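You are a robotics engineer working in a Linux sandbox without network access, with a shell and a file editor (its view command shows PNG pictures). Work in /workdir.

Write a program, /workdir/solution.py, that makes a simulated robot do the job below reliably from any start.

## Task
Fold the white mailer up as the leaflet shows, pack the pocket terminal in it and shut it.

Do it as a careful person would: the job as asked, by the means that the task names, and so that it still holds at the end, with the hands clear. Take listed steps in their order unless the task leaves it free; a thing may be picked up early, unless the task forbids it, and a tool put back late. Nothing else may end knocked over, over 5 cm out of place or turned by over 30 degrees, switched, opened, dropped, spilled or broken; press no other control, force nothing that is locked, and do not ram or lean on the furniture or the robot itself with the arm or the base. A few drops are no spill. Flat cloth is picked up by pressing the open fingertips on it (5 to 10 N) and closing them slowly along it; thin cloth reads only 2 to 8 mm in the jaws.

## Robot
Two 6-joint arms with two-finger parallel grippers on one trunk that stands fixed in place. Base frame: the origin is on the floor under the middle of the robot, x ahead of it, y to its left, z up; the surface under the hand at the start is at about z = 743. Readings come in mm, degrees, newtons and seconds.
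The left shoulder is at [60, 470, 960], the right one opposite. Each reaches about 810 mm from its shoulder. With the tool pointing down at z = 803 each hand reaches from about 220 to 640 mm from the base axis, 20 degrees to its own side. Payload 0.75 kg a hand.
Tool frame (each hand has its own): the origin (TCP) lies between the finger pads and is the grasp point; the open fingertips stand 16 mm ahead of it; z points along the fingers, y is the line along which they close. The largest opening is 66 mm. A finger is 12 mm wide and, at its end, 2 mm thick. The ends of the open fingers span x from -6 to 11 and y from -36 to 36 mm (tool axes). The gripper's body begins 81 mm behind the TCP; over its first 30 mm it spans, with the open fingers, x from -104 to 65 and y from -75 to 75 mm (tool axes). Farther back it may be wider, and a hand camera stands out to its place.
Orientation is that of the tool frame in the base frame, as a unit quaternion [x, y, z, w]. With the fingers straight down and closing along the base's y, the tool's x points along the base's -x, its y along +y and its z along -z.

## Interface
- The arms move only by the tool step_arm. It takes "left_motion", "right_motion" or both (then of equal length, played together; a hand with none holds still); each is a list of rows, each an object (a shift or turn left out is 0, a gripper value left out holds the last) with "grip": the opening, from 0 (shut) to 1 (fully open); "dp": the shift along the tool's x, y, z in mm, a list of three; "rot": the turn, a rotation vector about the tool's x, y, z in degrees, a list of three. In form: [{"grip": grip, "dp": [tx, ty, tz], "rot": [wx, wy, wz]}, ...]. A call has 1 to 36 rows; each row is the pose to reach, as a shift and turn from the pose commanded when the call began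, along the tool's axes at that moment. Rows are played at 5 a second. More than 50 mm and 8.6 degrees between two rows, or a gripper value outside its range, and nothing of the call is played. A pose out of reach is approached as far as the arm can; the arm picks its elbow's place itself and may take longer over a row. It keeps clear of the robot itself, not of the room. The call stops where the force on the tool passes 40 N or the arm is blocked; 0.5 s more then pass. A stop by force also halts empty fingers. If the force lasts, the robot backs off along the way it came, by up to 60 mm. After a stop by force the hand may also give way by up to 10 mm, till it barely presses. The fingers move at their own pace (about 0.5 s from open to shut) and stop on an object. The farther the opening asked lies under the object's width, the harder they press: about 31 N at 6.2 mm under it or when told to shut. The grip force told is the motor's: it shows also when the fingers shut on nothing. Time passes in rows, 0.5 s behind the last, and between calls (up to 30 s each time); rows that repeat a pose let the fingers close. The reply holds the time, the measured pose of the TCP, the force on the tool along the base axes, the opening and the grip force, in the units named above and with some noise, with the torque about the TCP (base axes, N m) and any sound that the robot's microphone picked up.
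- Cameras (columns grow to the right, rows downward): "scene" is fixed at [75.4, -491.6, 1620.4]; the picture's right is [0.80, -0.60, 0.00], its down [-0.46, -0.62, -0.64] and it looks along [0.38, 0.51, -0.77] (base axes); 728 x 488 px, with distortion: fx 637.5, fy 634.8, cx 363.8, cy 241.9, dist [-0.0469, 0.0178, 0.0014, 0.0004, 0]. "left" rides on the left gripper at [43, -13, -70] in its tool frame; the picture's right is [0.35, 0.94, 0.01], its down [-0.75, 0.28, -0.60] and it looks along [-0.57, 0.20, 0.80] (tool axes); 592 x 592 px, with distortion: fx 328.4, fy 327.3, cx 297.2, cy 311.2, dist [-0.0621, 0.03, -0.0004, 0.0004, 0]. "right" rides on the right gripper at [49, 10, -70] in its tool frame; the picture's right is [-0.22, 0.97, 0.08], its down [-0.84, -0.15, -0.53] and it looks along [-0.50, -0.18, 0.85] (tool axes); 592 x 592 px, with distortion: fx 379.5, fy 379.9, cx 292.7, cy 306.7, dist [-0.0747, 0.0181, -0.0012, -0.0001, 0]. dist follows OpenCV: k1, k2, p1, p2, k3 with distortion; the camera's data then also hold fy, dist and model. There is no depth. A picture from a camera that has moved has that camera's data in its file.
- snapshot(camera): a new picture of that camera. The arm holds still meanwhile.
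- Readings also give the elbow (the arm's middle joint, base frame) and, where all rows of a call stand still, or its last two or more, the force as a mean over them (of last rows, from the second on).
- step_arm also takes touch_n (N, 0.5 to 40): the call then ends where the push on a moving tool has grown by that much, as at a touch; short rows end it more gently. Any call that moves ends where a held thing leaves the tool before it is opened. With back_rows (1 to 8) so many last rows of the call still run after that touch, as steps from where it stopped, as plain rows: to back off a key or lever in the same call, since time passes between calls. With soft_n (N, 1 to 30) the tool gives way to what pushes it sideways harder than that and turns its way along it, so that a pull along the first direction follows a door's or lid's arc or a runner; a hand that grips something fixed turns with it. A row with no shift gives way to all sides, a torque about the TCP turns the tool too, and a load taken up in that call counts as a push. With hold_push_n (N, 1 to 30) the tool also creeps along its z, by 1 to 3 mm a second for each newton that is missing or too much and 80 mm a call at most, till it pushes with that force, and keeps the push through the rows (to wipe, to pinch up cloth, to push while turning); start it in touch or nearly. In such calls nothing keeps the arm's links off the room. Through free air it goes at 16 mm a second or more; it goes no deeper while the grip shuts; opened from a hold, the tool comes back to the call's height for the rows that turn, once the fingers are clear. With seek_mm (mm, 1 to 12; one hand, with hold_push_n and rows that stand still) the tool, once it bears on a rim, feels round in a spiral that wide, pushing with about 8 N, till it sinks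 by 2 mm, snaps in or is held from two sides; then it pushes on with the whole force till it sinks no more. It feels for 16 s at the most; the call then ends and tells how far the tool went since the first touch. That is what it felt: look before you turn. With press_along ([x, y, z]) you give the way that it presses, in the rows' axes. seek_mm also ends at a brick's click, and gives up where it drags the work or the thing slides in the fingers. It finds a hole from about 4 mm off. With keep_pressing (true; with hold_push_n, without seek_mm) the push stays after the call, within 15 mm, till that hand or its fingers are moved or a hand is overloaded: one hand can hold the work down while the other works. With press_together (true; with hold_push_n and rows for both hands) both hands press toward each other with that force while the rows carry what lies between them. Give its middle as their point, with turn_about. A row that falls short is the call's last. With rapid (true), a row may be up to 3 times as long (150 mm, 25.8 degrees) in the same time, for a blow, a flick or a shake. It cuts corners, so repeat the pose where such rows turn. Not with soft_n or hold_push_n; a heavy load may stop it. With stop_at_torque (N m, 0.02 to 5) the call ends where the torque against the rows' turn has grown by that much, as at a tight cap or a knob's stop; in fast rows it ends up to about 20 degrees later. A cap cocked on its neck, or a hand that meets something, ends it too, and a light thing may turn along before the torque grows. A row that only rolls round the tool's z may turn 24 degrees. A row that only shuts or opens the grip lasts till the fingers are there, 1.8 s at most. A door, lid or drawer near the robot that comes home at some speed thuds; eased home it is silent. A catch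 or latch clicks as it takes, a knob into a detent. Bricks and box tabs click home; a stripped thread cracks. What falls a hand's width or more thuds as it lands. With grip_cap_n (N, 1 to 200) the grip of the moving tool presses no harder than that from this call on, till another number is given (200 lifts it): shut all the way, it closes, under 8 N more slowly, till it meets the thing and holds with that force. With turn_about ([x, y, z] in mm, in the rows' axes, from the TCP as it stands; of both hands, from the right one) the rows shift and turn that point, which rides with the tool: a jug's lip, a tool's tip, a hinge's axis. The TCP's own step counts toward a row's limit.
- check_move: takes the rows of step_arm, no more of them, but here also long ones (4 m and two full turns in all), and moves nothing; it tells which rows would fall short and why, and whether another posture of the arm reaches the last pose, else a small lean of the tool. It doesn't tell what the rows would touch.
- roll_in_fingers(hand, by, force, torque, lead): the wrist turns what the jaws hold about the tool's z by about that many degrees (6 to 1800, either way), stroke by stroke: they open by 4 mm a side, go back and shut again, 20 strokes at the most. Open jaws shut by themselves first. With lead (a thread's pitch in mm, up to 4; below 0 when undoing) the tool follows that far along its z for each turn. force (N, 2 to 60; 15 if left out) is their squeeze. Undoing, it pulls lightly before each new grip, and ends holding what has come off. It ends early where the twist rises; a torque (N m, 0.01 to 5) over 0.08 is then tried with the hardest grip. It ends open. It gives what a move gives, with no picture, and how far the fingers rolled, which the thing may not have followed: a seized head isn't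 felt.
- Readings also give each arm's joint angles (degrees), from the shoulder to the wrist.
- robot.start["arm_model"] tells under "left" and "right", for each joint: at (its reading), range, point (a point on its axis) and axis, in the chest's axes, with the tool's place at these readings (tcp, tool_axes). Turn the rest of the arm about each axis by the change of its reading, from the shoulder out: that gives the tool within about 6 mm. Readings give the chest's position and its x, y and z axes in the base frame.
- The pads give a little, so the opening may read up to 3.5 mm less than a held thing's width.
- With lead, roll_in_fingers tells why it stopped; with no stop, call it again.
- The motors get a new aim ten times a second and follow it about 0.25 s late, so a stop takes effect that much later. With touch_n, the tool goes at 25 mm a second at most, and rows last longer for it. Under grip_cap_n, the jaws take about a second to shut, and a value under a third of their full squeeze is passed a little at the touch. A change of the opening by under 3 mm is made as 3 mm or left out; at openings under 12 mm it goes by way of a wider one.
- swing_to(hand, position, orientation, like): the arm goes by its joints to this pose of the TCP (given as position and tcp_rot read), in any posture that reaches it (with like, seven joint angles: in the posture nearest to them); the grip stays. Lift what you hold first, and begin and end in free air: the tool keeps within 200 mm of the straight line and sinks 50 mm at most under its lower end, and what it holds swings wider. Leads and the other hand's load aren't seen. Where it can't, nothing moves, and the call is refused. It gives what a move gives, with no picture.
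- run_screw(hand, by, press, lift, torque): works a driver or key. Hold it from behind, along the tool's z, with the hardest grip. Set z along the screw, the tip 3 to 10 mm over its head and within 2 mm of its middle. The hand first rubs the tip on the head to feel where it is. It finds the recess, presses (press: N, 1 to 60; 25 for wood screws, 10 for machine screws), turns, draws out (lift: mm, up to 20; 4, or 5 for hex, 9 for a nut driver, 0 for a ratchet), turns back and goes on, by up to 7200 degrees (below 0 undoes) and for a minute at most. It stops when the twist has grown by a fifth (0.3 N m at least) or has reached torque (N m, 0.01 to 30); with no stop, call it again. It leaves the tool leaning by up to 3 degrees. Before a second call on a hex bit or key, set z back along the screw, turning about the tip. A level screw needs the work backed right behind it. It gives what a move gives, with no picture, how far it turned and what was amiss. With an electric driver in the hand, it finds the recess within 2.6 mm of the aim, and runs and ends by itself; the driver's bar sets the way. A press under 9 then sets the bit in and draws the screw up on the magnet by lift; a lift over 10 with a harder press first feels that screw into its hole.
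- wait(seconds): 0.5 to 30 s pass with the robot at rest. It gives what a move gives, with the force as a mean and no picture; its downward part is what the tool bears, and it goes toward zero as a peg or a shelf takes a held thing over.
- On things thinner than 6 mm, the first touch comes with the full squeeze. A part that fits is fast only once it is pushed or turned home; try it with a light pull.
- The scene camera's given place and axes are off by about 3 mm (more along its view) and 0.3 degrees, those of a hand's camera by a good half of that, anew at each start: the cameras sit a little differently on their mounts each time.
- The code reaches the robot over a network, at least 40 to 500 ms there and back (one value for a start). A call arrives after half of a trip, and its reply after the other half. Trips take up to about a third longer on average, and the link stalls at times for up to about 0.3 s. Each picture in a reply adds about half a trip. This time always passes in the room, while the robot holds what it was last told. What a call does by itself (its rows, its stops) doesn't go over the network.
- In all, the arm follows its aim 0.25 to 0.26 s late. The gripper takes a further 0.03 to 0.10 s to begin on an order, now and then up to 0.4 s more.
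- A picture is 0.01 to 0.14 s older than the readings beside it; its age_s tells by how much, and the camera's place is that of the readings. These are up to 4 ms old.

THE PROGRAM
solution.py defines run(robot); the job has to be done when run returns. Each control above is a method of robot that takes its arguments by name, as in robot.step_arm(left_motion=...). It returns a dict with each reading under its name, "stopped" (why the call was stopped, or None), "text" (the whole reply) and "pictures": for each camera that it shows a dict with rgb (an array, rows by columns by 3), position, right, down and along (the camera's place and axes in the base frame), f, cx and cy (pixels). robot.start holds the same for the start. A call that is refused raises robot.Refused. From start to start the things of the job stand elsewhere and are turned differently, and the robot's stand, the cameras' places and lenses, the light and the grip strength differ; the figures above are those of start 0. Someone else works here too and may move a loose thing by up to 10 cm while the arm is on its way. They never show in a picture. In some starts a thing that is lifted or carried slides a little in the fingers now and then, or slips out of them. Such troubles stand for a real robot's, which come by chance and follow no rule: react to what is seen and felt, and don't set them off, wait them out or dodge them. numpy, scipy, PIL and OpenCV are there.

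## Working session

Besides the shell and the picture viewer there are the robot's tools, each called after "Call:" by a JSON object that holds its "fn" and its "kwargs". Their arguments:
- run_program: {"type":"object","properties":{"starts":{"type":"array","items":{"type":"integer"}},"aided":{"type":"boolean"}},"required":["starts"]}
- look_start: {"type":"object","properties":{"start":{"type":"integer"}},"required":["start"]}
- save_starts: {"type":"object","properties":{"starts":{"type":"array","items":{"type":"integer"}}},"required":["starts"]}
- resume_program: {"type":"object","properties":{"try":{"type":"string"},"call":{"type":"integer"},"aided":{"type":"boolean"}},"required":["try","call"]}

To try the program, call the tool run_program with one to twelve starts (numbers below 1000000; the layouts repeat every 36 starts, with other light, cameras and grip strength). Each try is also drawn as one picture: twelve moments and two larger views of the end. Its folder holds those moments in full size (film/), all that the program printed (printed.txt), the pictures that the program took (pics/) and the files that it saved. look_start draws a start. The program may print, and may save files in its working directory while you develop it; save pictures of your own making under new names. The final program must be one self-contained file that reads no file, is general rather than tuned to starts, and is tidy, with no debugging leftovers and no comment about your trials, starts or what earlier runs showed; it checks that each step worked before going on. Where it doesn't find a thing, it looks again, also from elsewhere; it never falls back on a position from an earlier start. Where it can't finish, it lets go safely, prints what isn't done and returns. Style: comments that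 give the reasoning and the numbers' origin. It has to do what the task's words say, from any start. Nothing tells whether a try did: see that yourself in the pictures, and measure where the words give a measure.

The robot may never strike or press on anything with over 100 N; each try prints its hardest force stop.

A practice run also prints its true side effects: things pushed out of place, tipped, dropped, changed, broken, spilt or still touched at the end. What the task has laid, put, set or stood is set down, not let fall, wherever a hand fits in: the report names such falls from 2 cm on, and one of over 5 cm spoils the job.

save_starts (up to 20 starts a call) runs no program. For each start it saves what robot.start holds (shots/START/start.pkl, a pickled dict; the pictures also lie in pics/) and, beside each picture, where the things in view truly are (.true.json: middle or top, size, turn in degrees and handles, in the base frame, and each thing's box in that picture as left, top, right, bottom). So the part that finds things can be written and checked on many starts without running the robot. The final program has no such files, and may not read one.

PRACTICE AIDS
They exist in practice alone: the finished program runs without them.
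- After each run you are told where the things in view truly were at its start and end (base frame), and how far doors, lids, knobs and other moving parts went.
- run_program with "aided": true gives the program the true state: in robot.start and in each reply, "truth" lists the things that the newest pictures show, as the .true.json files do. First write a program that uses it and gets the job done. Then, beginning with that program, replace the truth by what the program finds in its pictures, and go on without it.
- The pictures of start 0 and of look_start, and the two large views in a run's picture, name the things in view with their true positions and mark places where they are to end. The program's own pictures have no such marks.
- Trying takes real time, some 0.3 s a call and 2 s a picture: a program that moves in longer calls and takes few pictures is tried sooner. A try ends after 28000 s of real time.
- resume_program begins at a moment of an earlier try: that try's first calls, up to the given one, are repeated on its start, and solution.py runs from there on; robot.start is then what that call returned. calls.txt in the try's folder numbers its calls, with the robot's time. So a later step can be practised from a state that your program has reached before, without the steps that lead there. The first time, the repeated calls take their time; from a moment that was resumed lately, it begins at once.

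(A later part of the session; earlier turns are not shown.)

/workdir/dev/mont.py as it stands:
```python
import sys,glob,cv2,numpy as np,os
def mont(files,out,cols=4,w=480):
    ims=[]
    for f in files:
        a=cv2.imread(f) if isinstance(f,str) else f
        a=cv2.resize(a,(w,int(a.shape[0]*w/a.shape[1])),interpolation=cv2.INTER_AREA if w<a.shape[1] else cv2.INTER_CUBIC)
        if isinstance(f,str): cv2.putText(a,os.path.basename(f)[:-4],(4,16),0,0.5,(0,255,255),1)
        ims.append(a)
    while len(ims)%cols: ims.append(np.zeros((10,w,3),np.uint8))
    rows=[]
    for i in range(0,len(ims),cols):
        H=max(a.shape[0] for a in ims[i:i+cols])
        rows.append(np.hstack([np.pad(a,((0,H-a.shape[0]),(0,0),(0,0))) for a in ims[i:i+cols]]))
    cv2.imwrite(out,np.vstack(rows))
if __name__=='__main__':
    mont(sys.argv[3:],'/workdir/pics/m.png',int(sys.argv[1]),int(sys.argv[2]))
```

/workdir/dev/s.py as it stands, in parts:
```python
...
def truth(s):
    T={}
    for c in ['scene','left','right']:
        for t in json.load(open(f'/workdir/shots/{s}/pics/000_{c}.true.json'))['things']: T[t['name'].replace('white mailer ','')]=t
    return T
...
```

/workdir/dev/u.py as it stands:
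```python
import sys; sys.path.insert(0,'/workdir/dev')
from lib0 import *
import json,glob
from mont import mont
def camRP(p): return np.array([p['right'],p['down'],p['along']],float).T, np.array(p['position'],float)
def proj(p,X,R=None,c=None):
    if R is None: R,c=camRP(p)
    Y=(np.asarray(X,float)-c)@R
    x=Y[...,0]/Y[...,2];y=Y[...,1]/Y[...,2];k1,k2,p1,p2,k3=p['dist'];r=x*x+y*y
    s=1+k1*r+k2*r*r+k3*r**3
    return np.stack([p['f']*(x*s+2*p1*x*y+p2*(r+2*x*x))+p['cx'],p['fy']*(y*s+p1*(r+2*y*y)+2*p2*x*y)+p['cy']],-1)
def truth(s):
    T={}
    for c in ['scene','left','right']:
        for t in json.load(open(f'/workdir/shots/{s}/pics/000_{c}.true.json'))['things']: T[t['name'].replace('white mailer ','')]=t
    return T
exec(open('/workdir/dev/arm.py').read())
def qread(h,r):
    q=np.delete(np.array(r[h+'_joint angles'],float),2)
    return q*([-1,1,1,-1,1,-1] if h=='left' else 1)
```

```bash
cd /workdir && cat dev/g.py; echo ------; cat dev/s.py; echo ------; cat dev/v.py; echo -----; cat dev/top.py; echo; cat dev/lg.py; ls runs; ls shots | head -50; ls shots/0 shots/0/pics; cat shots/0/pics/*scene*.true.json | head -60
```

```text
# offline clearance checks on the real source
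from s import *
from scipy.spatial import ConvexHull
from scipy.optimize import nnls
import itertools
exec('def tname'+open('/workdir/dev/tail.py').read().split('def tname')[1].split('def true_folds')[0])
def bx(x,y,z): return np.array(list(itertools.product(x,y,z)),float)
_H={}
def hand_parts(side,op):
    if (side,op) in _H: return _H[side,op]
    w=op/2;P={}
    for s in(1,-1):
        P['t%+d'%s]=np.vstack([bx((-2,8),(w,w+2.5),(16,)),bx((-7,11.6),(w,w+9),(4,))])*[1,s,1]
        P['f%+d'%s]=np.vstack([bx((-7,11.6),(w,w+9),(4,)),bx((-21,22),(w,w+28),(-30,)),bx((-28,28),(w+2,w+31),(-42,-52))])*[1,s,1]
        P['c%+d'%s]=bx((-21,21),(w+5,w+30),(-52,-72))*[1,s,1]
    P['rail']=bx((-21,21),(-79,79),(-71,-98));P['cam']=bx((20,65),(-30,5),(-68,-95))*[1,-side,1]
    P['motor']=bx((-38,30),(-35,35),(-86,-140));P['d405']=bx((-112,-35),(-23,23),(-95,-140));P['wrist']=bx((-32,32),(-36,36),(-140,-225))
    _H[side,op]={k:(v-TIP[:3,3],np.unique(np.round(ConvexHull(v-TIP[:3,3]).equations,5),axis=0)) for k,v in P.items()};return _H[side,op]
class R0:
    start=start(0)
j=Job(R0);j.mailer=Mailer((365,20,-90),740);A=j.aim
AB={abbr(n):n for n in NAMES[1:]}
_F,_FP=sample_faces(8);PTS=np.r_[_F,EDGE];PP=np.r_[_FP,EDGE_PANEL]
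def hd(A,B):
    if np.linalg.norm(np.maximum(0,np.maximum(A.min(0)-B.max(0),B.min(0)-A.max(0))))>40: return 40.
    M=np.vstack([np.hstack([A.T,-B.T]),1e4*np.r_[np.ones(len(A)),np.zeros(len(B))],1e4*np.r_[np.zeros(len(A)),np.ones(len(B))]])
    return nnls(M,vec(0,0,0,1e4,1e4),maxiter=2000)[1]
def world(side,aim):
    W={k:apply(aim.pose,v[0]) for k,v in hand_parts(side,aim.opening).items()};a=j.arms[side];q=a.joints(aim.pose)
    W['fore']=bx((-30,30),(-45,45),(0,300))@(rot(z=q[0])@rot(y=q[1]+q[2])).T+a.chain(q)[1][2];return W,q
def gaps(side,aim,fold={},plat=True):
    m=j.mailer;fr=m.panel_frames({AB.get(k,k):v for k,v in fold.items()});P=apply(inverse(aim.pose)@m.frame,folded(fr,PTS,PP));G={}
    for k,(v,E) in hand_parts(side,aim.opening).items():
        d=(P@E[:,:3].T+E[:,3]).max(1);o=np.full(len(NAMES),99.);np.minimum.at(o,PP,d)
        for i,n in enumerate(NAMES): G[k,'B' if i==0 else abbr(n)]=o[i]
        G[k,'table']=apply(aim.pose,v)[:,2].min()-m.table
    if plat:
        for k,v in world(side,aim)[0].items(): G[k,'plat']=hd(v,bx((-200,175),(-605,605),(813,833)))
    return G
def ck(l=None,r=None,tag='',lim=10,**fold):
    o=[str(tag)]
    for s,a in((-1,l),(1,r)):
        if a: q=j.arms[s].joints(a.pose);o+=['LR'[s>0]+str(np.round(q).astype(int))+'!'*(not j.arms[s].allows(q))]+[f'{k}/{n}={d:.0f}' for (k,n),d in gaps(s,a,fold).items() if d<(lim if k[0] not in'tf' else 2)]
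    if l and r:
        for k,v in world(-1,l)[0].items():
            for n,w in world(1,r)[0].items():
                d=hd(v,w)
                if d<25: o.append(f'l.{k}/r.{n}={d:.0f}')
    print(*o)
def render(l=None,r=None,views=((0,90),(90,0),(0,0),(-40,30)),sc=.8,W=400,**fold):
    m=j.mailer;fr=m.panel_frames({AB.get(k,k):v for k,v in fold.items()});ims=[]
    S=[((255,255,255),[apply(fr[i],[(x,y,z) for z in(0,1.6) for x,y in p.outline]) for i,p in enumerate(PANELS.values())])]
    for s,a,c in((-1,l,(255,140,80)),(1,r,(80,140,255))):
        if a: S.append((c,[apply(inverse(m.frame),v) for v in world(s,a)[0].values()]))
    for az,el in views:
        R=(rot(z=az)@rot(-el)).T;im=np.full((W,W,3),60,np.uint8);Z=np.full((W,W),1e9);uu,vv=np.meshgrid((np.arange(W)-W/2)/sc,(W/2-np.arange(W))/sc)
        for col,P in S:
            for v in P:
                Y=(v-[0,30,80])@R.T;H=ConvexHull(Y)
                for s,e in zip(H.simplices,H.equations):
                    if e[1]<-1e-3:
                        k=np.zeros((W,W),np.uint8);cv2.fillConvexPoly(k,(Y[s][:,[0,2]]*[sc,-sc]+W/2).astype(np.int32),1);k=k>0
                        z=np.clip(-(e[0]*uu+e[2]*vv+e[3])/e[1],Y[s,1].min(),Y[s,1].max());k&=z<Z;Z[k]=z[k];im[k]=vec(*col)*(.45+.55*abs(e[:3]@vec(.3,-.8,.5)))
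        ims.append(im)
    return np.hstack(ims)
def scan(side,at,fold,op=0,lns=range(0,80,10),azs=range(-90,100,15),cas=range(-180,180,30),skip=(),n=6,finger=None):
    res=[]
    for ln in lns:
      for az in azs:
        for ca in cas:
          w=lean(ln,az);c=rot(*(w*ca))@lean(ln+90,az)
          h=A(side,at,w,c,op,finger);q=j.arms[side].joints(h.pose)
          if not j.arms[side].allows(q): continue
          G=gaps(side,h,fold,plat=False);G={k:v*(1 if k[0][0] in 'tf' else .4) for k,v in G.items() if not(k[0][0] in 'tf' and k[1] in skip)};k=min(G,key=G.get)
          res.append((round(G[k],1),ln,az,ca,k,np.round(q)))
    for r in sorted(res,key=lambda r:-r[0])[:n]: print('   ',*r)
def best(side,steps,op=0,lns=range(0,70,10),azs=range(-60,50,15),cas=range(-180,180,30),skip=(),n=6,finger=None,sing=18):
    res=[]
    for ln in lns:
      for az in azs:
        for ca in cas:
          w=lean(ln,az);c=rot(*(w*ca))@lean(ln+90,az);H=[A(side,at,w,c,op,finger) for at,_ in steps]
          Q=np.array([j.arms[side].joints(h.pose) for h in H])
          if j.arms[side].posture(H) is None or Q[:,4].min()<sing: continue
          G={k+(i,):v*(1 if k[0][0] in 'tf' else .5) for i,(h,(_,fold)) in enumerate(zip(H,steps)) for k,v in gaps(side,h,fold).items() if not(k[0][0] in 'tf' and k[1] in skip)};k=min(G,key=G.get)
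          res.append((round(G[k],1),ln,az,ca,k,np.round(Q[0]),np.round(Q[-1])))
    for r in sorted(res,key=lambda r:-r[0])[:n]: print('   ',*r)
------
# load the real source as a namespace + helpers for offline work
import glob,pickle,json,sys,os,time
exec(''.join(open(f).read() for f in sorted(glob.glob('/workdir/src/*.py'))))
sys.path.insert(0,'/workdir/dev')
from mont import mont
np.set_printoptions(precision=1, suppress=True, linewidth=200)
def start(s): return pickle.load(open(f'/workdir/shots/{s}/start.pkl','rb'))
def truth(s):
    T={}
    for c in ['scene','left','right']:
        for t in json.load(open(f'/workdir/shots/{s}/pics/000_{c}.true.json'))['things']: T[t['name'].replace('white mailer ','')]=t
    return T
def show(ims,cols=3,w=480):
    if os.path.exists('/workdir/pics/m.png'): os.remove('/workdir/pics/m.png')
    mont(ims,'/workdir/pics/m.png',cols,w)
def rundir(p): return sorted(glob.glob('/workdir/runs/*'))[-1] if p=='-' else sorted(glob.glob(f'/workdir/runs/{p}*'))[0]
------
# v.py run cols width [lognumbers | camera name]  -> pics/m.png from the log's pictures
import sys,glob,pickle,cv2,os,numpy as np
sys.path.insert(0,'/workdir/dev')
from mont import mont
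if os.path.exists('/workdir/pics/m.png'): os.remove('/workdir/pics/m.png')
d=sorted(glob.glob('/workdir/runs/*'))[-1] if sys.argv[1]=='-' else sorted(glob.glob(f'/workdir/runs/{sys.argv[1]}*'))[0]
log=pickle.load(open(d+'/log.pkl','rb'));ims=[];sel=sys.argv[4:]
def want(i): return any(x==str(i) or ('-' in x and int(x.split('-')[0])<=i<=int(x.split('-')[1])) for x in sel if x[0].isdigit()) or not any(x[0].isdigit() for x in sel)
cams=[x for x in sel if not x[0].isdigit()]
for i,l in enumerate(log):
    for c,p in l['r'].get('pictures',{}).items():
        if want(i+1) and (not cams or c in cams):
            a=p['rgb']; a=cv2.imdecode(a,1) if a.ndim<3 else a
            a=a[...,::-1].copy();cv2.putText(a,f"{i+1} {c}",(4,28),0,1,(0,255,255),2);ims.append(a)
print(d,len(ims));mont(ims,'/workdir/pics/m.png',int(sys.argv[2]),int(sys.argv[3]))
-----
from u import *
import geo
ims=[]
S=4.0
X,Y=np.meshgrid(np.arange(950,50,-S),np.arange(650,-650,-S),indexing='ij')
def px(p): return np.stack([(650-p[...,1])/S,(950-p[...,0])/S],-1).astype(np.int32)
for s in range(36):
    st=pickle.load(open(f'/workdir/shots/{s}/start.pkl','rb'));T=truth(s);m=T['white mailer']
    p=st['pictures']['scene'];z=m['centre'][2]
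    im=cv2.remap(p['rgb'][...,::-1].copy(),proj(p,np.stack([X,Y,0*X+z],-1)).astype(np.float32),None,cv2.INTER_LINEAR)
    for n,t in T.items():
        if 'yaw' in t and len(t.get('size',()))==3 and 'now' not in t and n!='white mailer':
            c=np.array(t.get('centre',t.get('top')));b=np.array([[1,1,0],[1,-1,0],[-1,-1,0],[-1,1,0]])*np.array(t['size'])/2
            cv2.polylines(im,[px(b@Rz(t['yaw']).T+c)],True,(0,0,255),1)
    for n,v in geo.box_parts({}).items(): cv2.polylines(im,[px(v[:len(v)//2]@Rz(m['yaw']).T+m['centre'])],True,(255,0,255),1)
    cv2.line(im,(0,int((950-175)/S)),(400,int((950-175)/S)),(0,255,255),1);cv2.drawMarker(im,tuple(px(np.array([335,0])).tolist()),(0,255,0),0,10,2)
    cv2.putText(im,str(s),(4,18),0,.6,(0,255,255),2);ims.append(im)
cv2.imwrite('/workdir/pics/m.png',np.vstack([np.hstack(ims[i:i+6]) for i in range(0,36,6)]))
print(T.keys())

# lg.py run from to : aims, places and forces from a log
from core import *
import sys,glob
d=sorted(glob.glob('/workdir/runs/*'))[-1] if sys.argv[1]=='-' else glob.glob(f'/workdir/runs/{sys.argv[1]}*')[0]
log=pickle.load(open(d+'/log.pkl','rb'))
for i in range(int(sys.argv[2])-1,min(len(log),int(sys.argv[3]))):
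    l=log[i];o=[]
    if 'left_position' not in l['r']: continue
    for h in SIDE:
        a=Arm.__new__(Arm);a.__dict__.update(l['arm'][h]);o+=['|',l['aim'][h][0],l['Rb'].T@(a.tip()[0]-l['cb'])-l['aim'][h][0],'F',np.round(l['Rb'].T@a.force)]
    print(i+1,l['tag'],*o)
003_start0
004_start0
006_start0
007_start0
008_start0
009_start0
010_start0
011_start0
012_start0
013_start0
014_start0
015_start0
016_start0
017_start0
018_start0
019_start0
020_start0
021_start0
022_start0
023_start0
024_start0
025_start0
026_start0
027_start0
028_start0
029_start0
030_start0
031_start0
032_start0
033_start0
034_start0
035_start0
036_start0
037_start0
038_start0
039_start0
040_start0
041_start0
042_start0
043_start0
044_start0
045_start0
0
1
10
1011
11
110
12
13
14
15
16
17
18
19
2
20
21
22
23
24
25
26
27
28
29
3
30
31
32
33
34
35
36
4
5
5008
6
7
73
77777
8
9
shots/0:
pics
start.pkl

shots/0/pics:
000_left.json
000_left.png
000_left.true.json
000_right.json
000_right.png
000_right.true.json
000_scene.json
000_scene.png
000_scene.true.json
{"time_s": 0.0, "things": [{"name": "white mailer", "centre": [321.0, -31.0, 744.0], "size": [191.0, 112.0, 2.0], "yaw": -92.0, "tilt": 0, "foot_top_z": [743.0, 745.0], "box": [252, 288, 377, 411]}, {"name": "pocket terminal", "centre": [590.0, -297.0, 756.0], "size": [58.0, 140.0, 27.0], "yaw": 93.0, "tilt": 0, "foot_top_z": [743.0, 770.0], "box": [523, 331, 603, 415]}, {"name": "white mailer inside", "top": [325.0, -31.0, 745.0], "size": [152.0, 86.0], "yaw": -92.0}, {"name": "white mailer right inner wall", "centre": [316.0, -209.0, 744.0], "handles": [[316.0, -227.0, 744.0]], "moves": "turns", "axis": [-1.0, 0.03, 0.0], "pivot": [317.0, -183.0, 744.0], "now": 0.0, "shut_open": [90.0, 0.0], "box": [337, 401, 404, 469]}, {"name": "white mailer right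 wall top", "centre": [317.0, -181.0, 744.0], "moves": "turns", "axis": [-1.0, 0.03, 0.0], "pivot": [317.0, -178.0, 744.0], "now": 0.0, "shut_open": [90.0, 0.0], "box": [336, 398, 398, 440]}, {"name": "white mailer left outer wall", "centre": [325.0, 91.0, 744.0], "moves": "turns", "axis": [1.0, -0.03, 0.0], "pivot": [324.0, 65.0, 744.0], "now": 0.0, "shut_open": [90.0, 0.0], "box": [236, 268, 311, 321]}, {"name": "white mailer left back ear", "centre": [405.0, 85.0, 744.0], "handles": [[402.0, 104.0, 744.0]], "moves": "turns", "axis": [1.0, -0.03, 0.0], "pivot": [407.0, 60.0, 744.0], "now": 0.0, "shut_open": [90.0, 0.0], "box": [297, 260, 336, 288]}, {"name": "white mailer right outer wall", "centre": [318.0, -153.0, 744.0], "moves": "turns", "axis": [-1.0, 0.03, 0.0], "pivot": [319.0, -126.0, 744.0], "now": 0.0, "shut_open": [90.0, 0.0], "box": [315, 372, 398, 440]}, {"name": "white mailer left wall top", "centre": [326.0, 120.0, 744.0], "moves": "turns", "axis": [1.0, -0.03, 0.0], "pivot": [326.0, 117.0, 744.0], "now": 0.0, "shut_open": [90.0, 0.0], "box": [237, 267, 292, 298]}, {"name": "white mailer back wall", "centre": [404.0, -33.0, 744.0], "moves": "turns", "axis": [-0.03, -1.0, 0.0], "pivot": [377.0, -32.0, 744.0], "now": -0.0, "shut_open": [90.0, 0.0], "box": [311, 275, 404, 371]}, {"name": "white mailer right back ear", "centre": [399.0, -151.0, 744.0], "handles": [[394.0, -170.0, 744.0]], "moves": "turns", "axis": [-1.0, 0.03, 0.0], "pivot": [401.0, -126.0, 744.0], "now": 0.0, "shut_open": [90.0, 0.0], "box": [377, 354, 414, 394]}, {"name": "white mailer left inner wall", "centre": [327.0, 147.0, 744.0], "handles": [[327.0, 165.0, 744.0]], "moves": "turns", "axis": [1.0, -0.03, 0.0], "pivot": [326.0, 122.0, 744.0], "now": 0.0, "shut_open": [90.0, 0.0], "box":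 [224, 249, 291, 297]}, {"name": "white mailer left front ear", "centre": [244.0, 89.0, 744.0], "handles": [[249.0, 109.0, 744.0]], "moves": "turns", "axis": [1.0, -0.03, 0.0], "pivot": [242.0, 65.0, 744.0], "now": -0.0, "shut_open": [90.0, 0.0], "box": [218, 301, 251, 336]}, {"name": "white mailer front wall", "centre": [240.0, -28.0, 744.0], "moves": "turns", "axis": [0.03, 1.0, 0.0], "pivot": [266.0, -29.0, 744.0], "now": 0.0, "shut_open": [90.0, 0.0], "box": [224, 321, 314, 429]}, {"name": "white mailer left lid wing", "centre": [490.0, 71.0, 744.0], "handles": [[502.0, 88.0, 744.0]], "moves": "turns", "axis": [1.0, -0.03, 0.0], "pivot": [486.0, 52.0, 744.0], "now": 0.0, "shut_open": [90.0, 0.0], "box": [338, 238, 388, 277]}, {"name": "white mailer right front ear", "centre": [238.0, -146.0, 744.0], "handles": [[241.0, -166.0, 744.0]], "moves": "turns", "axis": [-1.0, 0.03, 0.0], "pivot": [236.0, -122.0, 744.0], "now": -0.0, "shut_open": [90.0, 0.0], "box": [285, 410, 331, 452]}]}
```

View /workdir/start0/pics/000_scene.png

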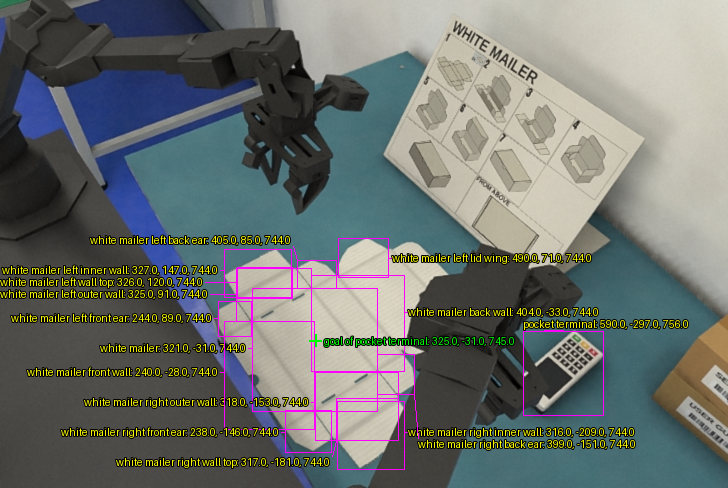

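```bash
cd /workdir/dev && python top.py && python - <<'E'
from s import *
for s in range(36):
    T=truth(s);m=T['white mailer'];t=T.get('pocket terminal',{})
    o={k:(v.get('centre',v.get('top'))[:2],v.get('yaw')) for k,v in T.items() if 'now' not in v and k not in('white mailer','inside','pocket terminal')}
    print(s,m['centre'][:2],m['yaw'],'T',t.get('centre',[0,0])[:2],t.get('yaw'),'|',' '.join(f'{k[:8]}:{v[0][0]:.0f},{v[0][1]:.0f}' for k,v in o.items()))
E
```

```text
dict_keys(['white mailer', 'pocket terminal', 'inside', 'right back ear', 'right lid wing', 'left back ear', 'left outer wall', 'left wall top', 'left inner wall', 'right wall top', 'right outer wall', 'right inner wall', 'left lid wing', 'back wall', 'lid', 'left front ear'])
0 [321.0, -31.0] -92.0 T [590.0, -297.0] 93.0 | 
1 [397.0, 310.0] -84.0 T [419.0, -98.0] -144.0 | 
2 [354.0, 124.0] -56.0 T [385.0, -125.0] -30.0 | 
3 [309.0, 117.0] -107.0 T [332.0, -164.0] 24.0 | 
4 [351.0, 109.0] -82.0 T [511.0, -162.0] -94.0 | aerial f:365,-620 stripe r:400,-545 round sp:465,-556 lower sh:528,-740 tested b:585,-616 board re:585,-616
5 [355.0, 263.0] -75.0 T [487.0, -62.0] 104.0 | 
6 [319.0, 235.0] -118.0 T [417.0, -48.0] -93.0 | 
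7 [307.0, 104.0] -66.0 T [545.0, -146.0] 122.0 | 
8 [371.0, 144.0] -84.0 T [486.0, -106.0] -89.0 | 
9 [321.0, 180.0] -66.0 T [347.0, -83.0] -133.0 | 
10 [351.0, 158.0] -90.0 T [478.0, -153.0] 125.0 | 
11 [345.0, 222.0] -109.0 T [436.0, -29.0] -25.0 | lower sh:394,-589 tested b:514,-449 board re:514,-449 aerial f:280,-439 round sp:373,-378
12 [397.0, 233.0] -96.0 T [550.0, -153.0] -24.0 | 
13 [278.0, 50.0] -106.0 T [392.0, -216.0] 18.0 | 
14 [349.0, 243.0] -97.0 T [374.0, -191.0] -163.0 | 
15 [394.0, 155.0] -139.0 T [522.0, -189.0] 35.0 | aerial f:387,-567 lower sh:500,-661 round sp:453,-431 stripe r:396,-404 tested b:604,-534
16 [340.0, 171.0] -92.0 T [446.0, -170.0] -47.0 | mailer l:703,321
17 [344.0, 25.0] -104.0 T [520.0, -249.0] 157.0 | 
18 [276.0, 90.0] -95.0 T [385.0, -209.0] 168.0 | 
19 [296.0, 256.0] -91.0 T [368.0, -71.0] 140.0 | 
20 [340.0, 124.0] -87.0 T [526.0, -317.0] -94.0 | 
21 [329.0, 51.0] -108.0 T [445.0, -104.0] -81.0 | 
22 [392.0, 195.0] -63.0 T [523.0, -139.0] 106.0 | aerial f:382,-514 lower sh:527,-629
23 [339.0, 168.0] -97.0 T [457.0, -158.0] 91.0 | 
24 [320.0, 55.0] -129.0 T [376.0, -177.0] -89.0 | 
25 [350.0, 199.0] -73.0 T [411.0, -252.0] -44.0 | 
26 [319.0, 159.0] -116.0 T [472.0, -108.0] -26.0 | 
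27 [313.0, 202.0] -77.0 T [513.0, 25.0] -119.0 | 
28 [301.0, 129.0] -91.0 T [369.0, -178.0] 101.0 | 
29 [352.0, 146.0] -87.0 T [343.0, -97.0] 70.0 | 
30 [380.0, 271.0] -92.0 T [329.0, -143.0] 3.0 | 
31 [277.0, 40.0] -76.0 T [502.0, -148.0] -152.0 | 
32 [433.0, 206.0] -66.0 T [641.0, -107.0] -89.0 | lower sh:371,-654 tested b:523,-557 board re:523,-557 aerial f:314,-477 stripe r:353,-396
33 [255.0, 202.0] -83.0 T [342.0, -176.0] 93.0 | 
34 [315.0, 120.0] -64.0 T [423.0, -258.0] -134.0 | 
35 [259.0, 124.0] -99.0 T [417.0, -110.0] 106.0 | 
```

View /workdir/pics/m.png

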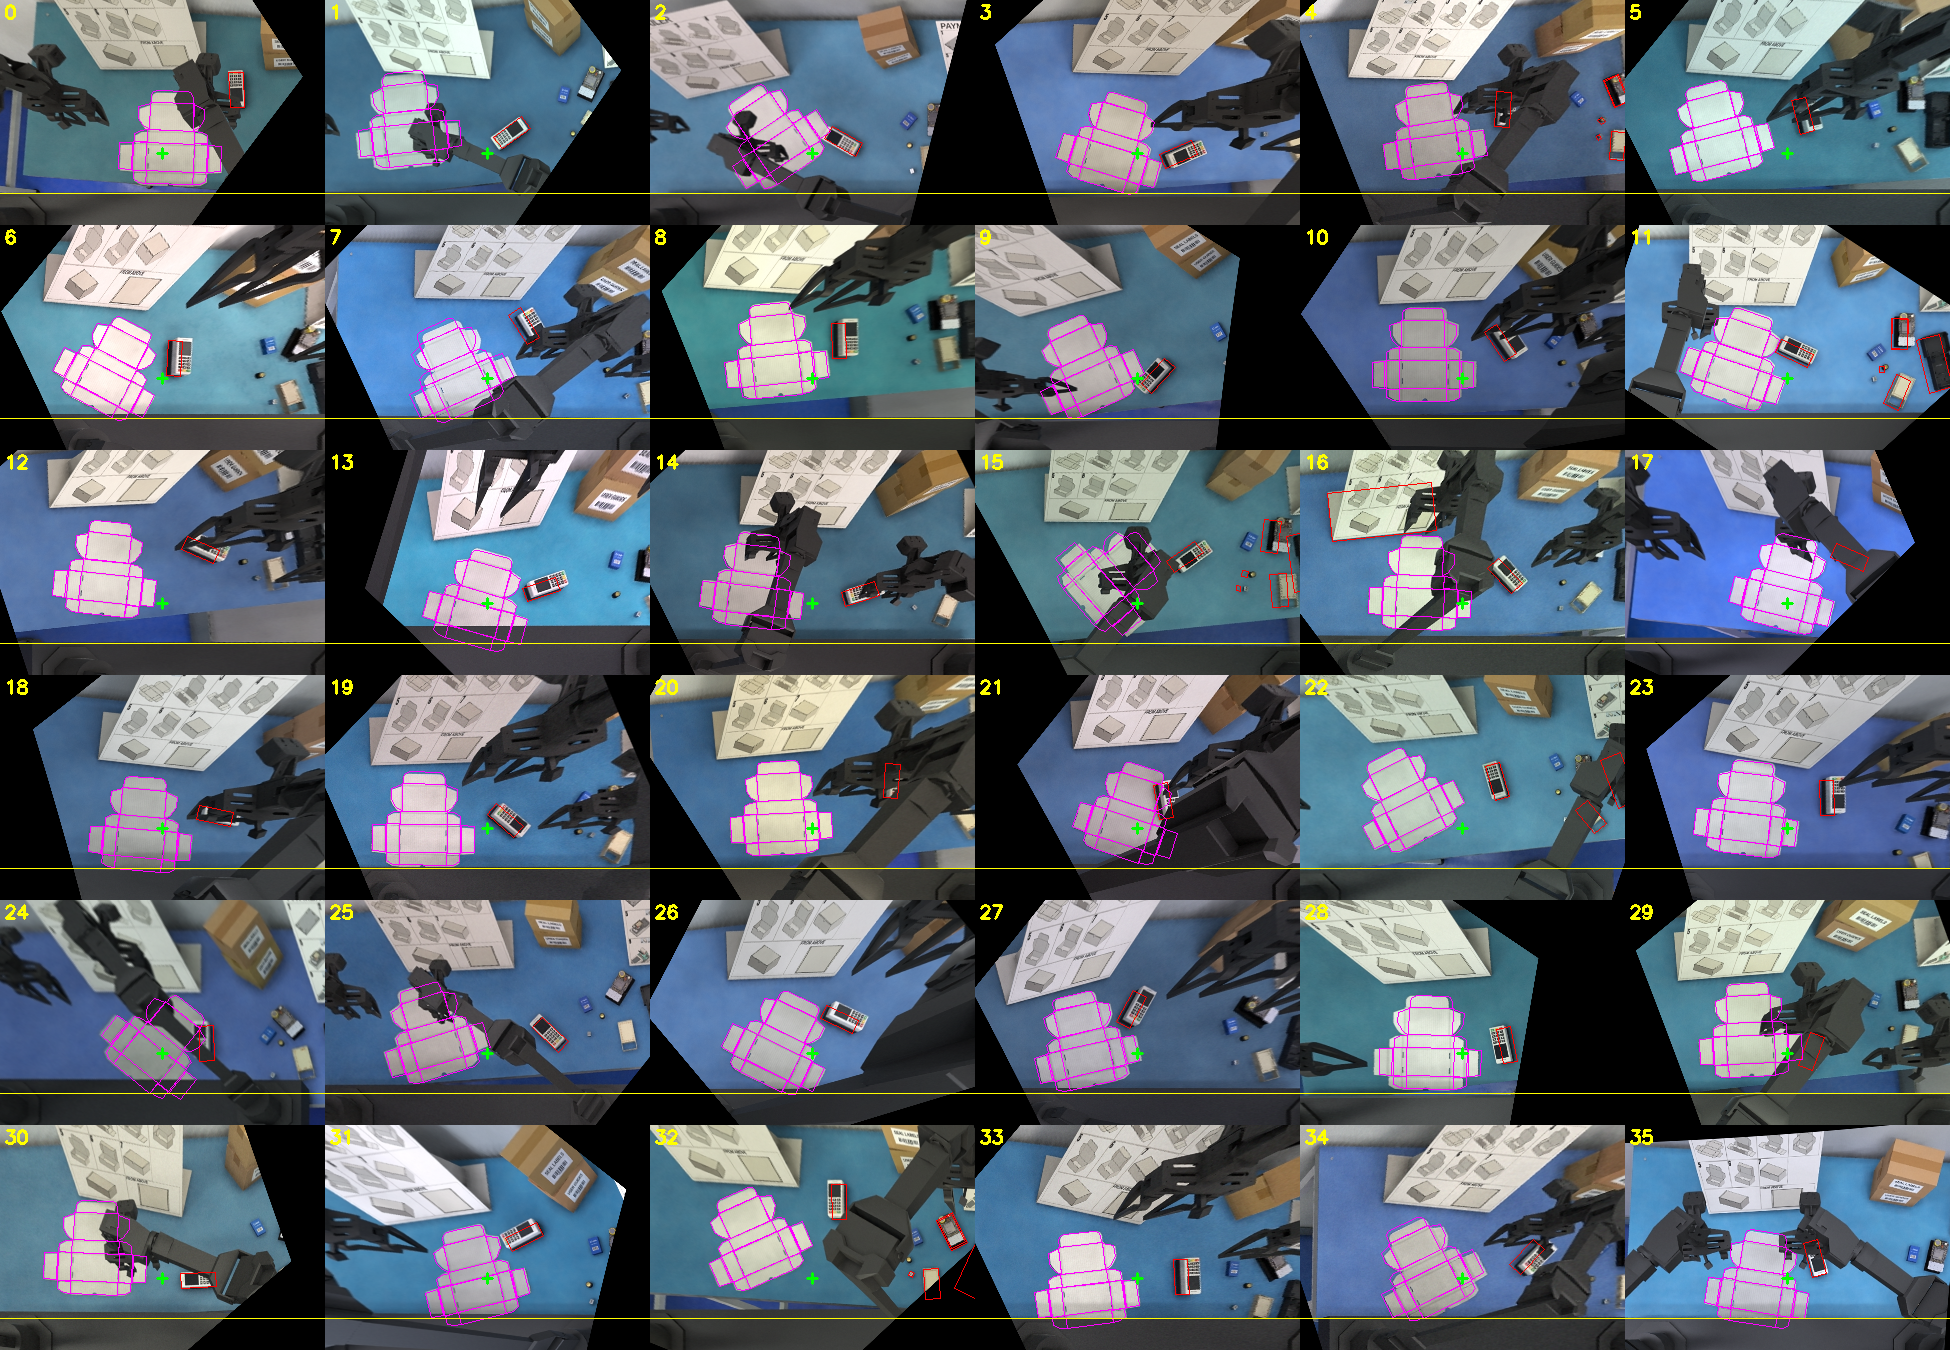

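```bash
cd /workdir && ls runs/031_start0 runs/031_start0/film | head -30; for r in 027 030 031 033 038 039 040; do echo "== $r"; cut -c1-150 runs/${r}_start0/printed.txt | head -40; done
```

```text
runs/031_start0:
calls.txt
film
film.png
log.pkl
pics
printed.txt
solution.py

runs/031_start0/film:
00_99s.png
01_111s.png
02_127s.png
03_178s.png
04_200s.png
05_212s.png
06_228s.png
07_250s.png
08_265s.png
09_290s.png
10_312s.png
11_318s.png
== 027
7  T  [-1. -0.  1.] -0 tilt 0 LBE=6
11  l aim [-103.8   84.    29.3] err [-1.7  0.5 -1.2] F [-1. -2.  1.] w 66.1
12  l aim [-80.   46.4  50.4] err [ 2.2 -3.9 -0.3] F [-3.  1. -1.] w 66.1
13  T  [0. 0. 1.] 0 tilt 0 BW=69 LBE=15
14  l aim [-80.   75.   33.9] err [ 3.  -5.7  1.2] F [-1. -4.  7.] w 1.0
15  T  [-0.9 -5.   1. ] 3 tilt 0 BW=58 LBE=5
17  T  [-2.9 -7.1  2. ] 1 tilt 1 BW=57 LBE=7
18  l aim [-80.   39.3  35.2] err [ 4.4 -6.   3.4] F [2. 1. 3.] w 1.0
19  T  [-3.9 -6.1  1. ] 0 tilt 0 BW=115 LOW=-2 LBE=7
22  l aim [-80.   71.5  35.7] err [ 1.9 -1.   1.6] F [-1. -4.  5.] w 1.0
23  T  [-5. -1.  1.] 0 tilt 0 BW=65 LBE=8
26  T  [-5. -1.  1.] 0 tilt 0 BW=65? LBE=11
35  T  [0. 0. 1.] 0 tilt 0 BW=51 LBE=11 RFE=17
39  r aim [103.8 -84.   29.3] err [ 1.1  0.2 -1.6] F [ 1. -1.  2.] w 66.1
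40  r aim [ 78.  -33.2  45.9] err [-0.1  4.7  0.1] F [-2. -2. -4.] w 66.1
41  T  [0. 0. 1.] 0 tilt 0 FW=86 BW=51 LBE=11 RFE=19
42  r aim [ 78.  -65.2  37.9] err [-1.   0.8  4.9] F [-1.  2.  4.] w 1.4
43  T  [0. 2. 1.] 1 tilt 0 FW=74 BW=50 LBE=11 RFE=15
45  T  [1. 3. 1.] 1 tilt 0 FW=74 BW=50 LBE=11 RFE=15
46  r aim [ 78.  -39.3  35.2] err [-1.7  5.   7.2] F [ 5. -3. 12.] w 1.4
47  T  [1. 3. 2.] 1 tilt 1 FW=115 BW=50 LBE=11 ROW=-5 RWT=4 RFE=13
51  T  [1. 3. 1.] 1 tilt 0 FW=58 BW=50 LBE=11 RFE=14
== 030
2  T  [1. 3. 1.] 1 tilt 0 FW=58 BW=50 LBE=11 RFE=14
9  l aim [-70.   24.7  30.2] err [-2.   2.6 -0.1] F [2. 7. 2.] w 0.0
11  T  [-0.  0.  1.] -0 tilt 0 FW=58? BW=142 LBE=-3 RFE=14 RBE=-3
14  T 0.5 [-0.  0.  1.] -0 tilt 0 FW=58? BW=143 LBE=-6 RFE=14 RBE=-6
16  T  [-0.  0.  1.] -0 tilt 0 FW=58? BW=77 LBE=2 RFE=14
19  T 3 [-0.  0.  1.] -0 tilt 0 FW=58? BW=144 LBE=-8 RFE=14 RBE=-8
21  T  [-0.  0.  1.] -0 tilt 0 FW=58? BW=83 RFE=14
24  T 10 [-0.  0.  1.] -0 tilt 0 FW=58? BW=145 LBE=-11 RFE=14 RBE=-10
26  T  [-0.  0.  1.] -0 tilt 0 FW=58? BW=85 LBE=-2 RFE=14
29  T 30 [-0.  0.  1.] -0 tilt 0 FW=58? BW=145 LBE=-12 RFE=14 RBE=-10
31  T  [-0.  0.  1.] -0 tilt 0 FW=58? BW=85 LBE=-2 RFE=14
34  T 0.5 [-0.  0.  1.] -0 tilt 0 FW=58? BW=144 LBE=-7 RFE=14 RBE=-7
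36  T  [-0.  0.  1.] -0 tilt 0 FW=58? BW=85 LBE=-2 RFE=14
39  T 0.5 [-0.  0.  1.] -0 tilt 0 FW=58? BW=144 LBE=-8 RFE=14 RBE=-7
41  T  [-0.  0.  1.] -0 tilt 0 FW=58? BW=85 LBE=-2 RFE=14
44  T  [-0.  0.  1.] -0 tilt 0 FW=58 BW=85 LBE=-2 RFE=14
== 031
5  l aim [-84.  -26.2  25.4] err [ 2.  -6.1 -3.2] F [-1. -5.  4.] w 0.0
6  T  [-1.  2.  1.] -0 tilt 0 FW=145 BW=85? LFE=-9 LBE=-2 RFE=-11
12  l aim [-64.2  37.5  30. ] err [-1.7 -0.5 -2.1] F [-2. -2.  2.] w 0.0
14  T  [-1.  2.  1.] -0 tilt 0 FW=86 BW=74 LFE=2 LBE=138
20  l aim [-64.2 -37.5  30. ] err [-2.1 -0.2 -3.5] F [ 1.  1. -1.] w 0.0
22  T  [-1.  2.  1.] -0 tilt 0 FW=75 BW=74 LFE=149 LBE=82
27  T  [0. 1. 1.] -0 tilt 0 FW=75 BW=74? LFE=89 LBE=82
34  r aim [64.2 37.5 30. ] err [ 0.3 -0.1 -1.9] F [ 2. -2.  1.] w 0.0
36  T  [0. 1. 1.] 0 tilt 0 FW=75? BW=73 LFE=89 LBE=82 RBE=147
42  r aim [ 64.2 -37.5  30. ] err [ 1.7  0.7 -2.5] F [-1.  2. -0.] w 0.0
44  T  [0. 1. 1.] 0 tilt 0 FW=76 BW=73 LFE=89 LBE=82 RFE=147 RBE=87
49  T  [0. 1. 1.] 0 tilt 0 FW=76 BW=73? LFE=89 LBE=82 RFE=87 RBE=87
== 033
1  T  [0. 1. 1.] 0 tilt 0 FW=76 LFE=89 LBE=82 RFE=87 RBE=87
5  l aim [-42. -56.  27.] err [-0.9  0.2 -0.9] F [-1. -2.  2.] w 1.0
8  l aim [-47.5 -56.   35.9] err [-0.7 -1.2 -1.2] F [1. 1. 2.] w 1.0
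11  T  [-1.  2.  1.] 0 tilt 1 FW=89 BW=73 LFE=84 LBE=82 ROW=33 RWT=8 RIW=7 RFE=87 RBE=87
13  T  [-1.  2.  1.] 0 tilt 0 FW=89 BW=73 LFE=84 LBE=82 ROW=90 RWT=11 RIW=9 RFE=90 RBE=91
15  T  [-1.  2.  1.] 0 tilt 0 FW=89 BW=73 LFE=84 LBE=82 ROW=44 RFE=87 RBE=91?
19  r aim [76. -8. 51.] err [ 1.8  1.5 -0.1] F [ 2. -1.  1.] w 47.9
21  T  [-1.  1.  1.] 0 tilt 0 FW=90 BW=73 LFE=84 LBE=82 ROW=87 RFE=89 RBE=89
22  r aim [78.9 -8.  24.9] err [ 2.7  2.5 -0.1] F [ 3. -1.  1.] w 34.6
25  T  [-1.  1.  1.] 0 tilt 0 FW=90 BW=73 LFE=84 LBE=82 ROW=87 RFE=89 RBE=89
26  r aim [93.4 -8.  15. ] err [0.6 5.6 8.1] F [ 6. -2. 10.] w 2.8
29  T  [-3.  3.  1.] 1 tilt 0 FW=90 BW=73 LFE=84 LBE=82 ROW=90 RWT=3 RIW=3 RFE=89? RBE=90
33  T  [-1.  2.  1.] 0 tilt 0 FW=90 BW=73 LFE=84 LBE=82 ROW=49 RWT=6 RIW=2 RFE=87 RBE=87
37  T  [-1.  2.  1.] 0 tilt 0 FW=86 BW=73? LFE=84 LBE=82 ROW=49 RWT=6? RIW=2 RFE=87 RBE=87
== 038
1  r aim [93. -8. 17.] err [2.  3.5 1.7] F [ 4. -3.  3.] w 5.2
2  T  [0. 1. 1.] 0 tilt 0 FW=89 BW=86 LFE=84 LBE=82 ROW=90 RWT=80 RIW=101
3  r aim [93. -8. 17.] err [2.7 3.9 1.5] F [ 6. -3.  2.] w 6.3
4  T  [-1.  1.  1.] 0 tilt 0 FW=90 BW=86 LFE=84 LBE=82 ROW=90 RWT=87 RIW=93
  !! 5 ['heard: click, click']
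5  r aim [93. -8. 17.] err [3.6 6.1 3.2] F [ 8. -2.  3.] w 9.4
6  T  [-1.  2.  2.] 1 tilt 1 FW=90 BW=86 LFE=84 LBE=82 ROW=90 RWT=89 RIW=92
8  T  [-1.  1.  2.] 0 tilt 1 FW=90 BW=87 LFE=84 LBE=82 ROW=90 RWT=89 RIW=92
== 039
4  T  [-1.  1.  1.] 0 tilt 0 FW=90 BW=87? LFE=84 LBE=82 ROW=90 RWT=89 RIW=92? RBE=90
8  r aim [ 42. -56.  27.] err [-0.5  0.4 -0.3] F [ 3. -2.  1.] w 1.0
13  r aim [ 47.5 -56.   35.9] err [-0.2 -1.2 -0.1] F [-2.  2.  0.] w 1.0
16  T  [1. 2. 1.] -0 tilt 0 FW=90 BW=87 LOW=29 LWT=9 LIW=8 LFE=85 LBE=82 ROW=90 RWT=88 RIW=92? RBE=90
18  T  [1. 2. 1.] -0 tilt 0 FW=90 BW=87 LOW=90 LWT=7 LIW=6 LFE=90 LBE=90 ROW=90 RWT=88 RIW=92? RBE=90
20  T  [1. 2. 1.] -0 tilt 0 FW=90 BW=87 LOW=43 LFE=89 LBE=84 ROW=90 RWT=88 RIW=92? RBE=90
24  l aim [-87.   -8.   17.2] err [ 1.4 -1.4 -0.6] F [-1. -1.  3.] w 18.2
25  l aim [-92.5  -8.   16. ] err [ 1.  -1.3  0.6] F [5. 2. 1.] w 5.6
26  T  [0. 2. 1.] -0 tilt 0 FW=88 BW=87 LOW=90 LWT=73 LIW=107 LFE=90 LBE=90 ROW=90 RWT=88 RIW=92 RFE=90 RBE=90
27  l aim [-89.8  -8.   16. ] err [-0.6 -0.9  1.1] F [4. 2. 3.] w 8.8
28  T  [0. 2. 1.] -0 tilt 0 FW=89 BW=87 LOW=90 LWT=62 LIW=114 LFE=90 LBE=90 ROW=90 RWT=88 RIW=92 RFE=90 RBE=90
  !! 29 ['heard: click, click']
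29  l aim [-98.2  -8.   16. ] err [3.2 1.3 3. ] F [-5. -3.  4.] w 10.5
30  T  [-0.9  3.   3. ] -0 tilt 1 FW=89 BW=87 LOW=90 LWT=88 LIW=93 LFE=90 LBE=90 ROW=90 RWT=88 RIW=92? RFE=90? RBE=90
33  T  [-1.  1.  2.] -0 tilt 1 FW=90 BW=89 LOW=90 LWT=87 LIW=93 LFE=90 LBE=90 ROW=90 RWT=88 RIW=92 RFE=90 RBE=90
== 040
1  T  [-1.  1.  2.] -0 tilt 1 FW=90 BW=89 LWT=87 LIW=93 LFE=90 ROW=90 RWT=88 RIW=92 RFE=90 RBE=90
5  l aim [-60.  109.1  81.1] err [ 2.2 -3.7 -2.5] F [-1. -4.  3.] w 0.0
6  T  [-1.  2.  1.] -0 tilt 0 FW=89 BW=84 L=-58 LWT=87 LIW=93 LFE=90? LBE=89 ROW=90 RWT=88 RIW=92 RFE=90 RBE=89
8  T  [-1.  2.  1.] -0 tilt 0 FW=89 BW=89 L=-29 LOW=90 LWT=87 LIW=93 LFE=90 LBE=89? ROW=90 RWT=88 RIW=92 RFE=90 RBE=90
12  T  [-1.  2.  1.] -0 tilt 0 FW=89 BW=89 L=-28 LOW=90 LWT=87 LIW=93 LFE=90 LBE=90 ROW=90? RWT=88 RIW=92 RFE=90? RBE=90?
{'name': 'pocket terminal', 'centre': [590.0, -297.0, 756.0], 'size': [58.0, 140.0, 27.0], 'yaw': 93.0, 'tilt': 0, 'foot_top_z': [743.0, 770.0], 'n': 
15  r aim [332.1 216.8  16. ] err [-0.5  1.1  8.3] F [ 2. -5. 11.] w 0.0
16  r aim [  0.   0. 100.] err [-1.3 -1.9  0.1] F [ 4. -2. -0.] w 0.0
17  r aim [ 0.  0. 16.] err [-1.2  1.1  1.9] F [-0.  2.  3.] w 0.0
18  T  [-174.5  -76.7    1. ] -8 tilt 0 FW=89? BW=90 L=-36 LOW=90 LWT=87 LIW=93 LFE=90? LBE=90? ROW=90 RWT=88 RIW=92 RLW=-4 RFE=90 RBE=90
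20  T  [-175.4  -73.7    1. ] -9 tilt 0 FW=89? BW=90 L=-29 LOW=90 LWT=87 LIW=93 LFE=90? LBE=90? ROW=90 RWT=88 RIW=92 RFE=90 RBE=90
{'name': 'pocket terminal', 'centre': [592.0, -298.0, 756.0], 'size': [58.0, 140.0, 27.0], 'yaw': 93.0, 'tilt': 0, 'foot_top_z': [743.0, 770.0], 'n': 
23  T  [-175.4  -73.7    1. ] -9 tilt 0 FW=89? BW=90 L=-29 LOW=90 LWT=87 LIW=93 LFE=90 LBE=90 ROW=90 RWT=88 RIW=92 RFE=90? RBE=90
```

```bash
cd /workdir && for r in 027 028 030 031 040 043 044; do echo "== $r"; sed -n '/^def main/,$p' runs/${r}_start0/solution.py | grep -v '^STATE' | cut -c1-260; done; sed -n 1,5p runs/045_start0/calls.txt | cut -c1-200; tail -3 runs/045_start0/calls.txt | cut -c1-200; cd dev; python v.py 031 3 520 14 21 22 35 36 49
```

```text
== 027
def main(j):
    j.mailer.place=vec(358,-33,-90.5)
    hold(j,1,30,0,18);lift_ear(j,-1,BACK);reloc(j,-1)
    raise_wall(j,-1,BACK,(360,25,-90));reloc(j,'scene',-1)
    hold(j,-1,30,-5,18);lift_ear(j,1,FRONT);reloc(j,1)
    raise_wall(j,1,FRONT);reloc(j,'scene',1)

== 028
def main(j):
    reloc(j,'scene',1)
    hold(j,1,162,0,26,66,25)
    overfold(j,-1,BACK,160,50);unhold(j,1);reloc(j,'scene',-1,1)

== 030
def main(j):
    reloc(j,'scene',1)
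    hold(j,1,162,0,26,66,25)
    overfold(j,-1,BACK,160,50);tr(j,'scene',-1)

== 031
def main(j):
    j.move(-1,off(j,-1,j.arms[-1].aim,50,0,60))
    overfold(j,-1,FRONT,144,58)
    ear(j,-1,BACK);ear(j,-1,FRONT);unhold(j,1);reloc(j,'scene',-1,1)
    hold(j,-1,162,0,20,66,25);ear(j,1,BACK);ear(j,1,FRONT);unhold(j,-1);reloc(j,'scene',-1,1)

== 040
def main(j):
    tr(j,'scene')
    lid_back(j,-1);ungrip(j,1);j.rig.park(1);reloc(j,'scene',-1)
    if 'pocket terminal' not in TRUTH: TRUTH['pocket terminal']=dict(centre=(590,-297,756),yaw=93)
    pack(j);j.rig.park(1);reloc(j,'scene',-1)

== 043
def main(j):
    L=5
    flap_roll(j,1,L);wing_roll(j,1,L);unpinch_lid(j,-1,L);wing_roll(j,-1,L);wing_leave(j,-1,L);wing_leave(j,1,L);j.mailer.fold.update(lid=0,flap=62);reloc(j,'scene',-1,1)
    shut(j,1)

== 044
def main(j):
    lid_down(j,-1);shut(j,1)

1 2.0 s swing_to
2 3.8 s swing_to
3 9.1 s step_arm
4 9.2 s snapshot
5 9.4 s snapshot
310 612.7 s snapshot
311 643.4 s wait
312 643.6 s snapshot
/workdir/runs/031_start0 6
```

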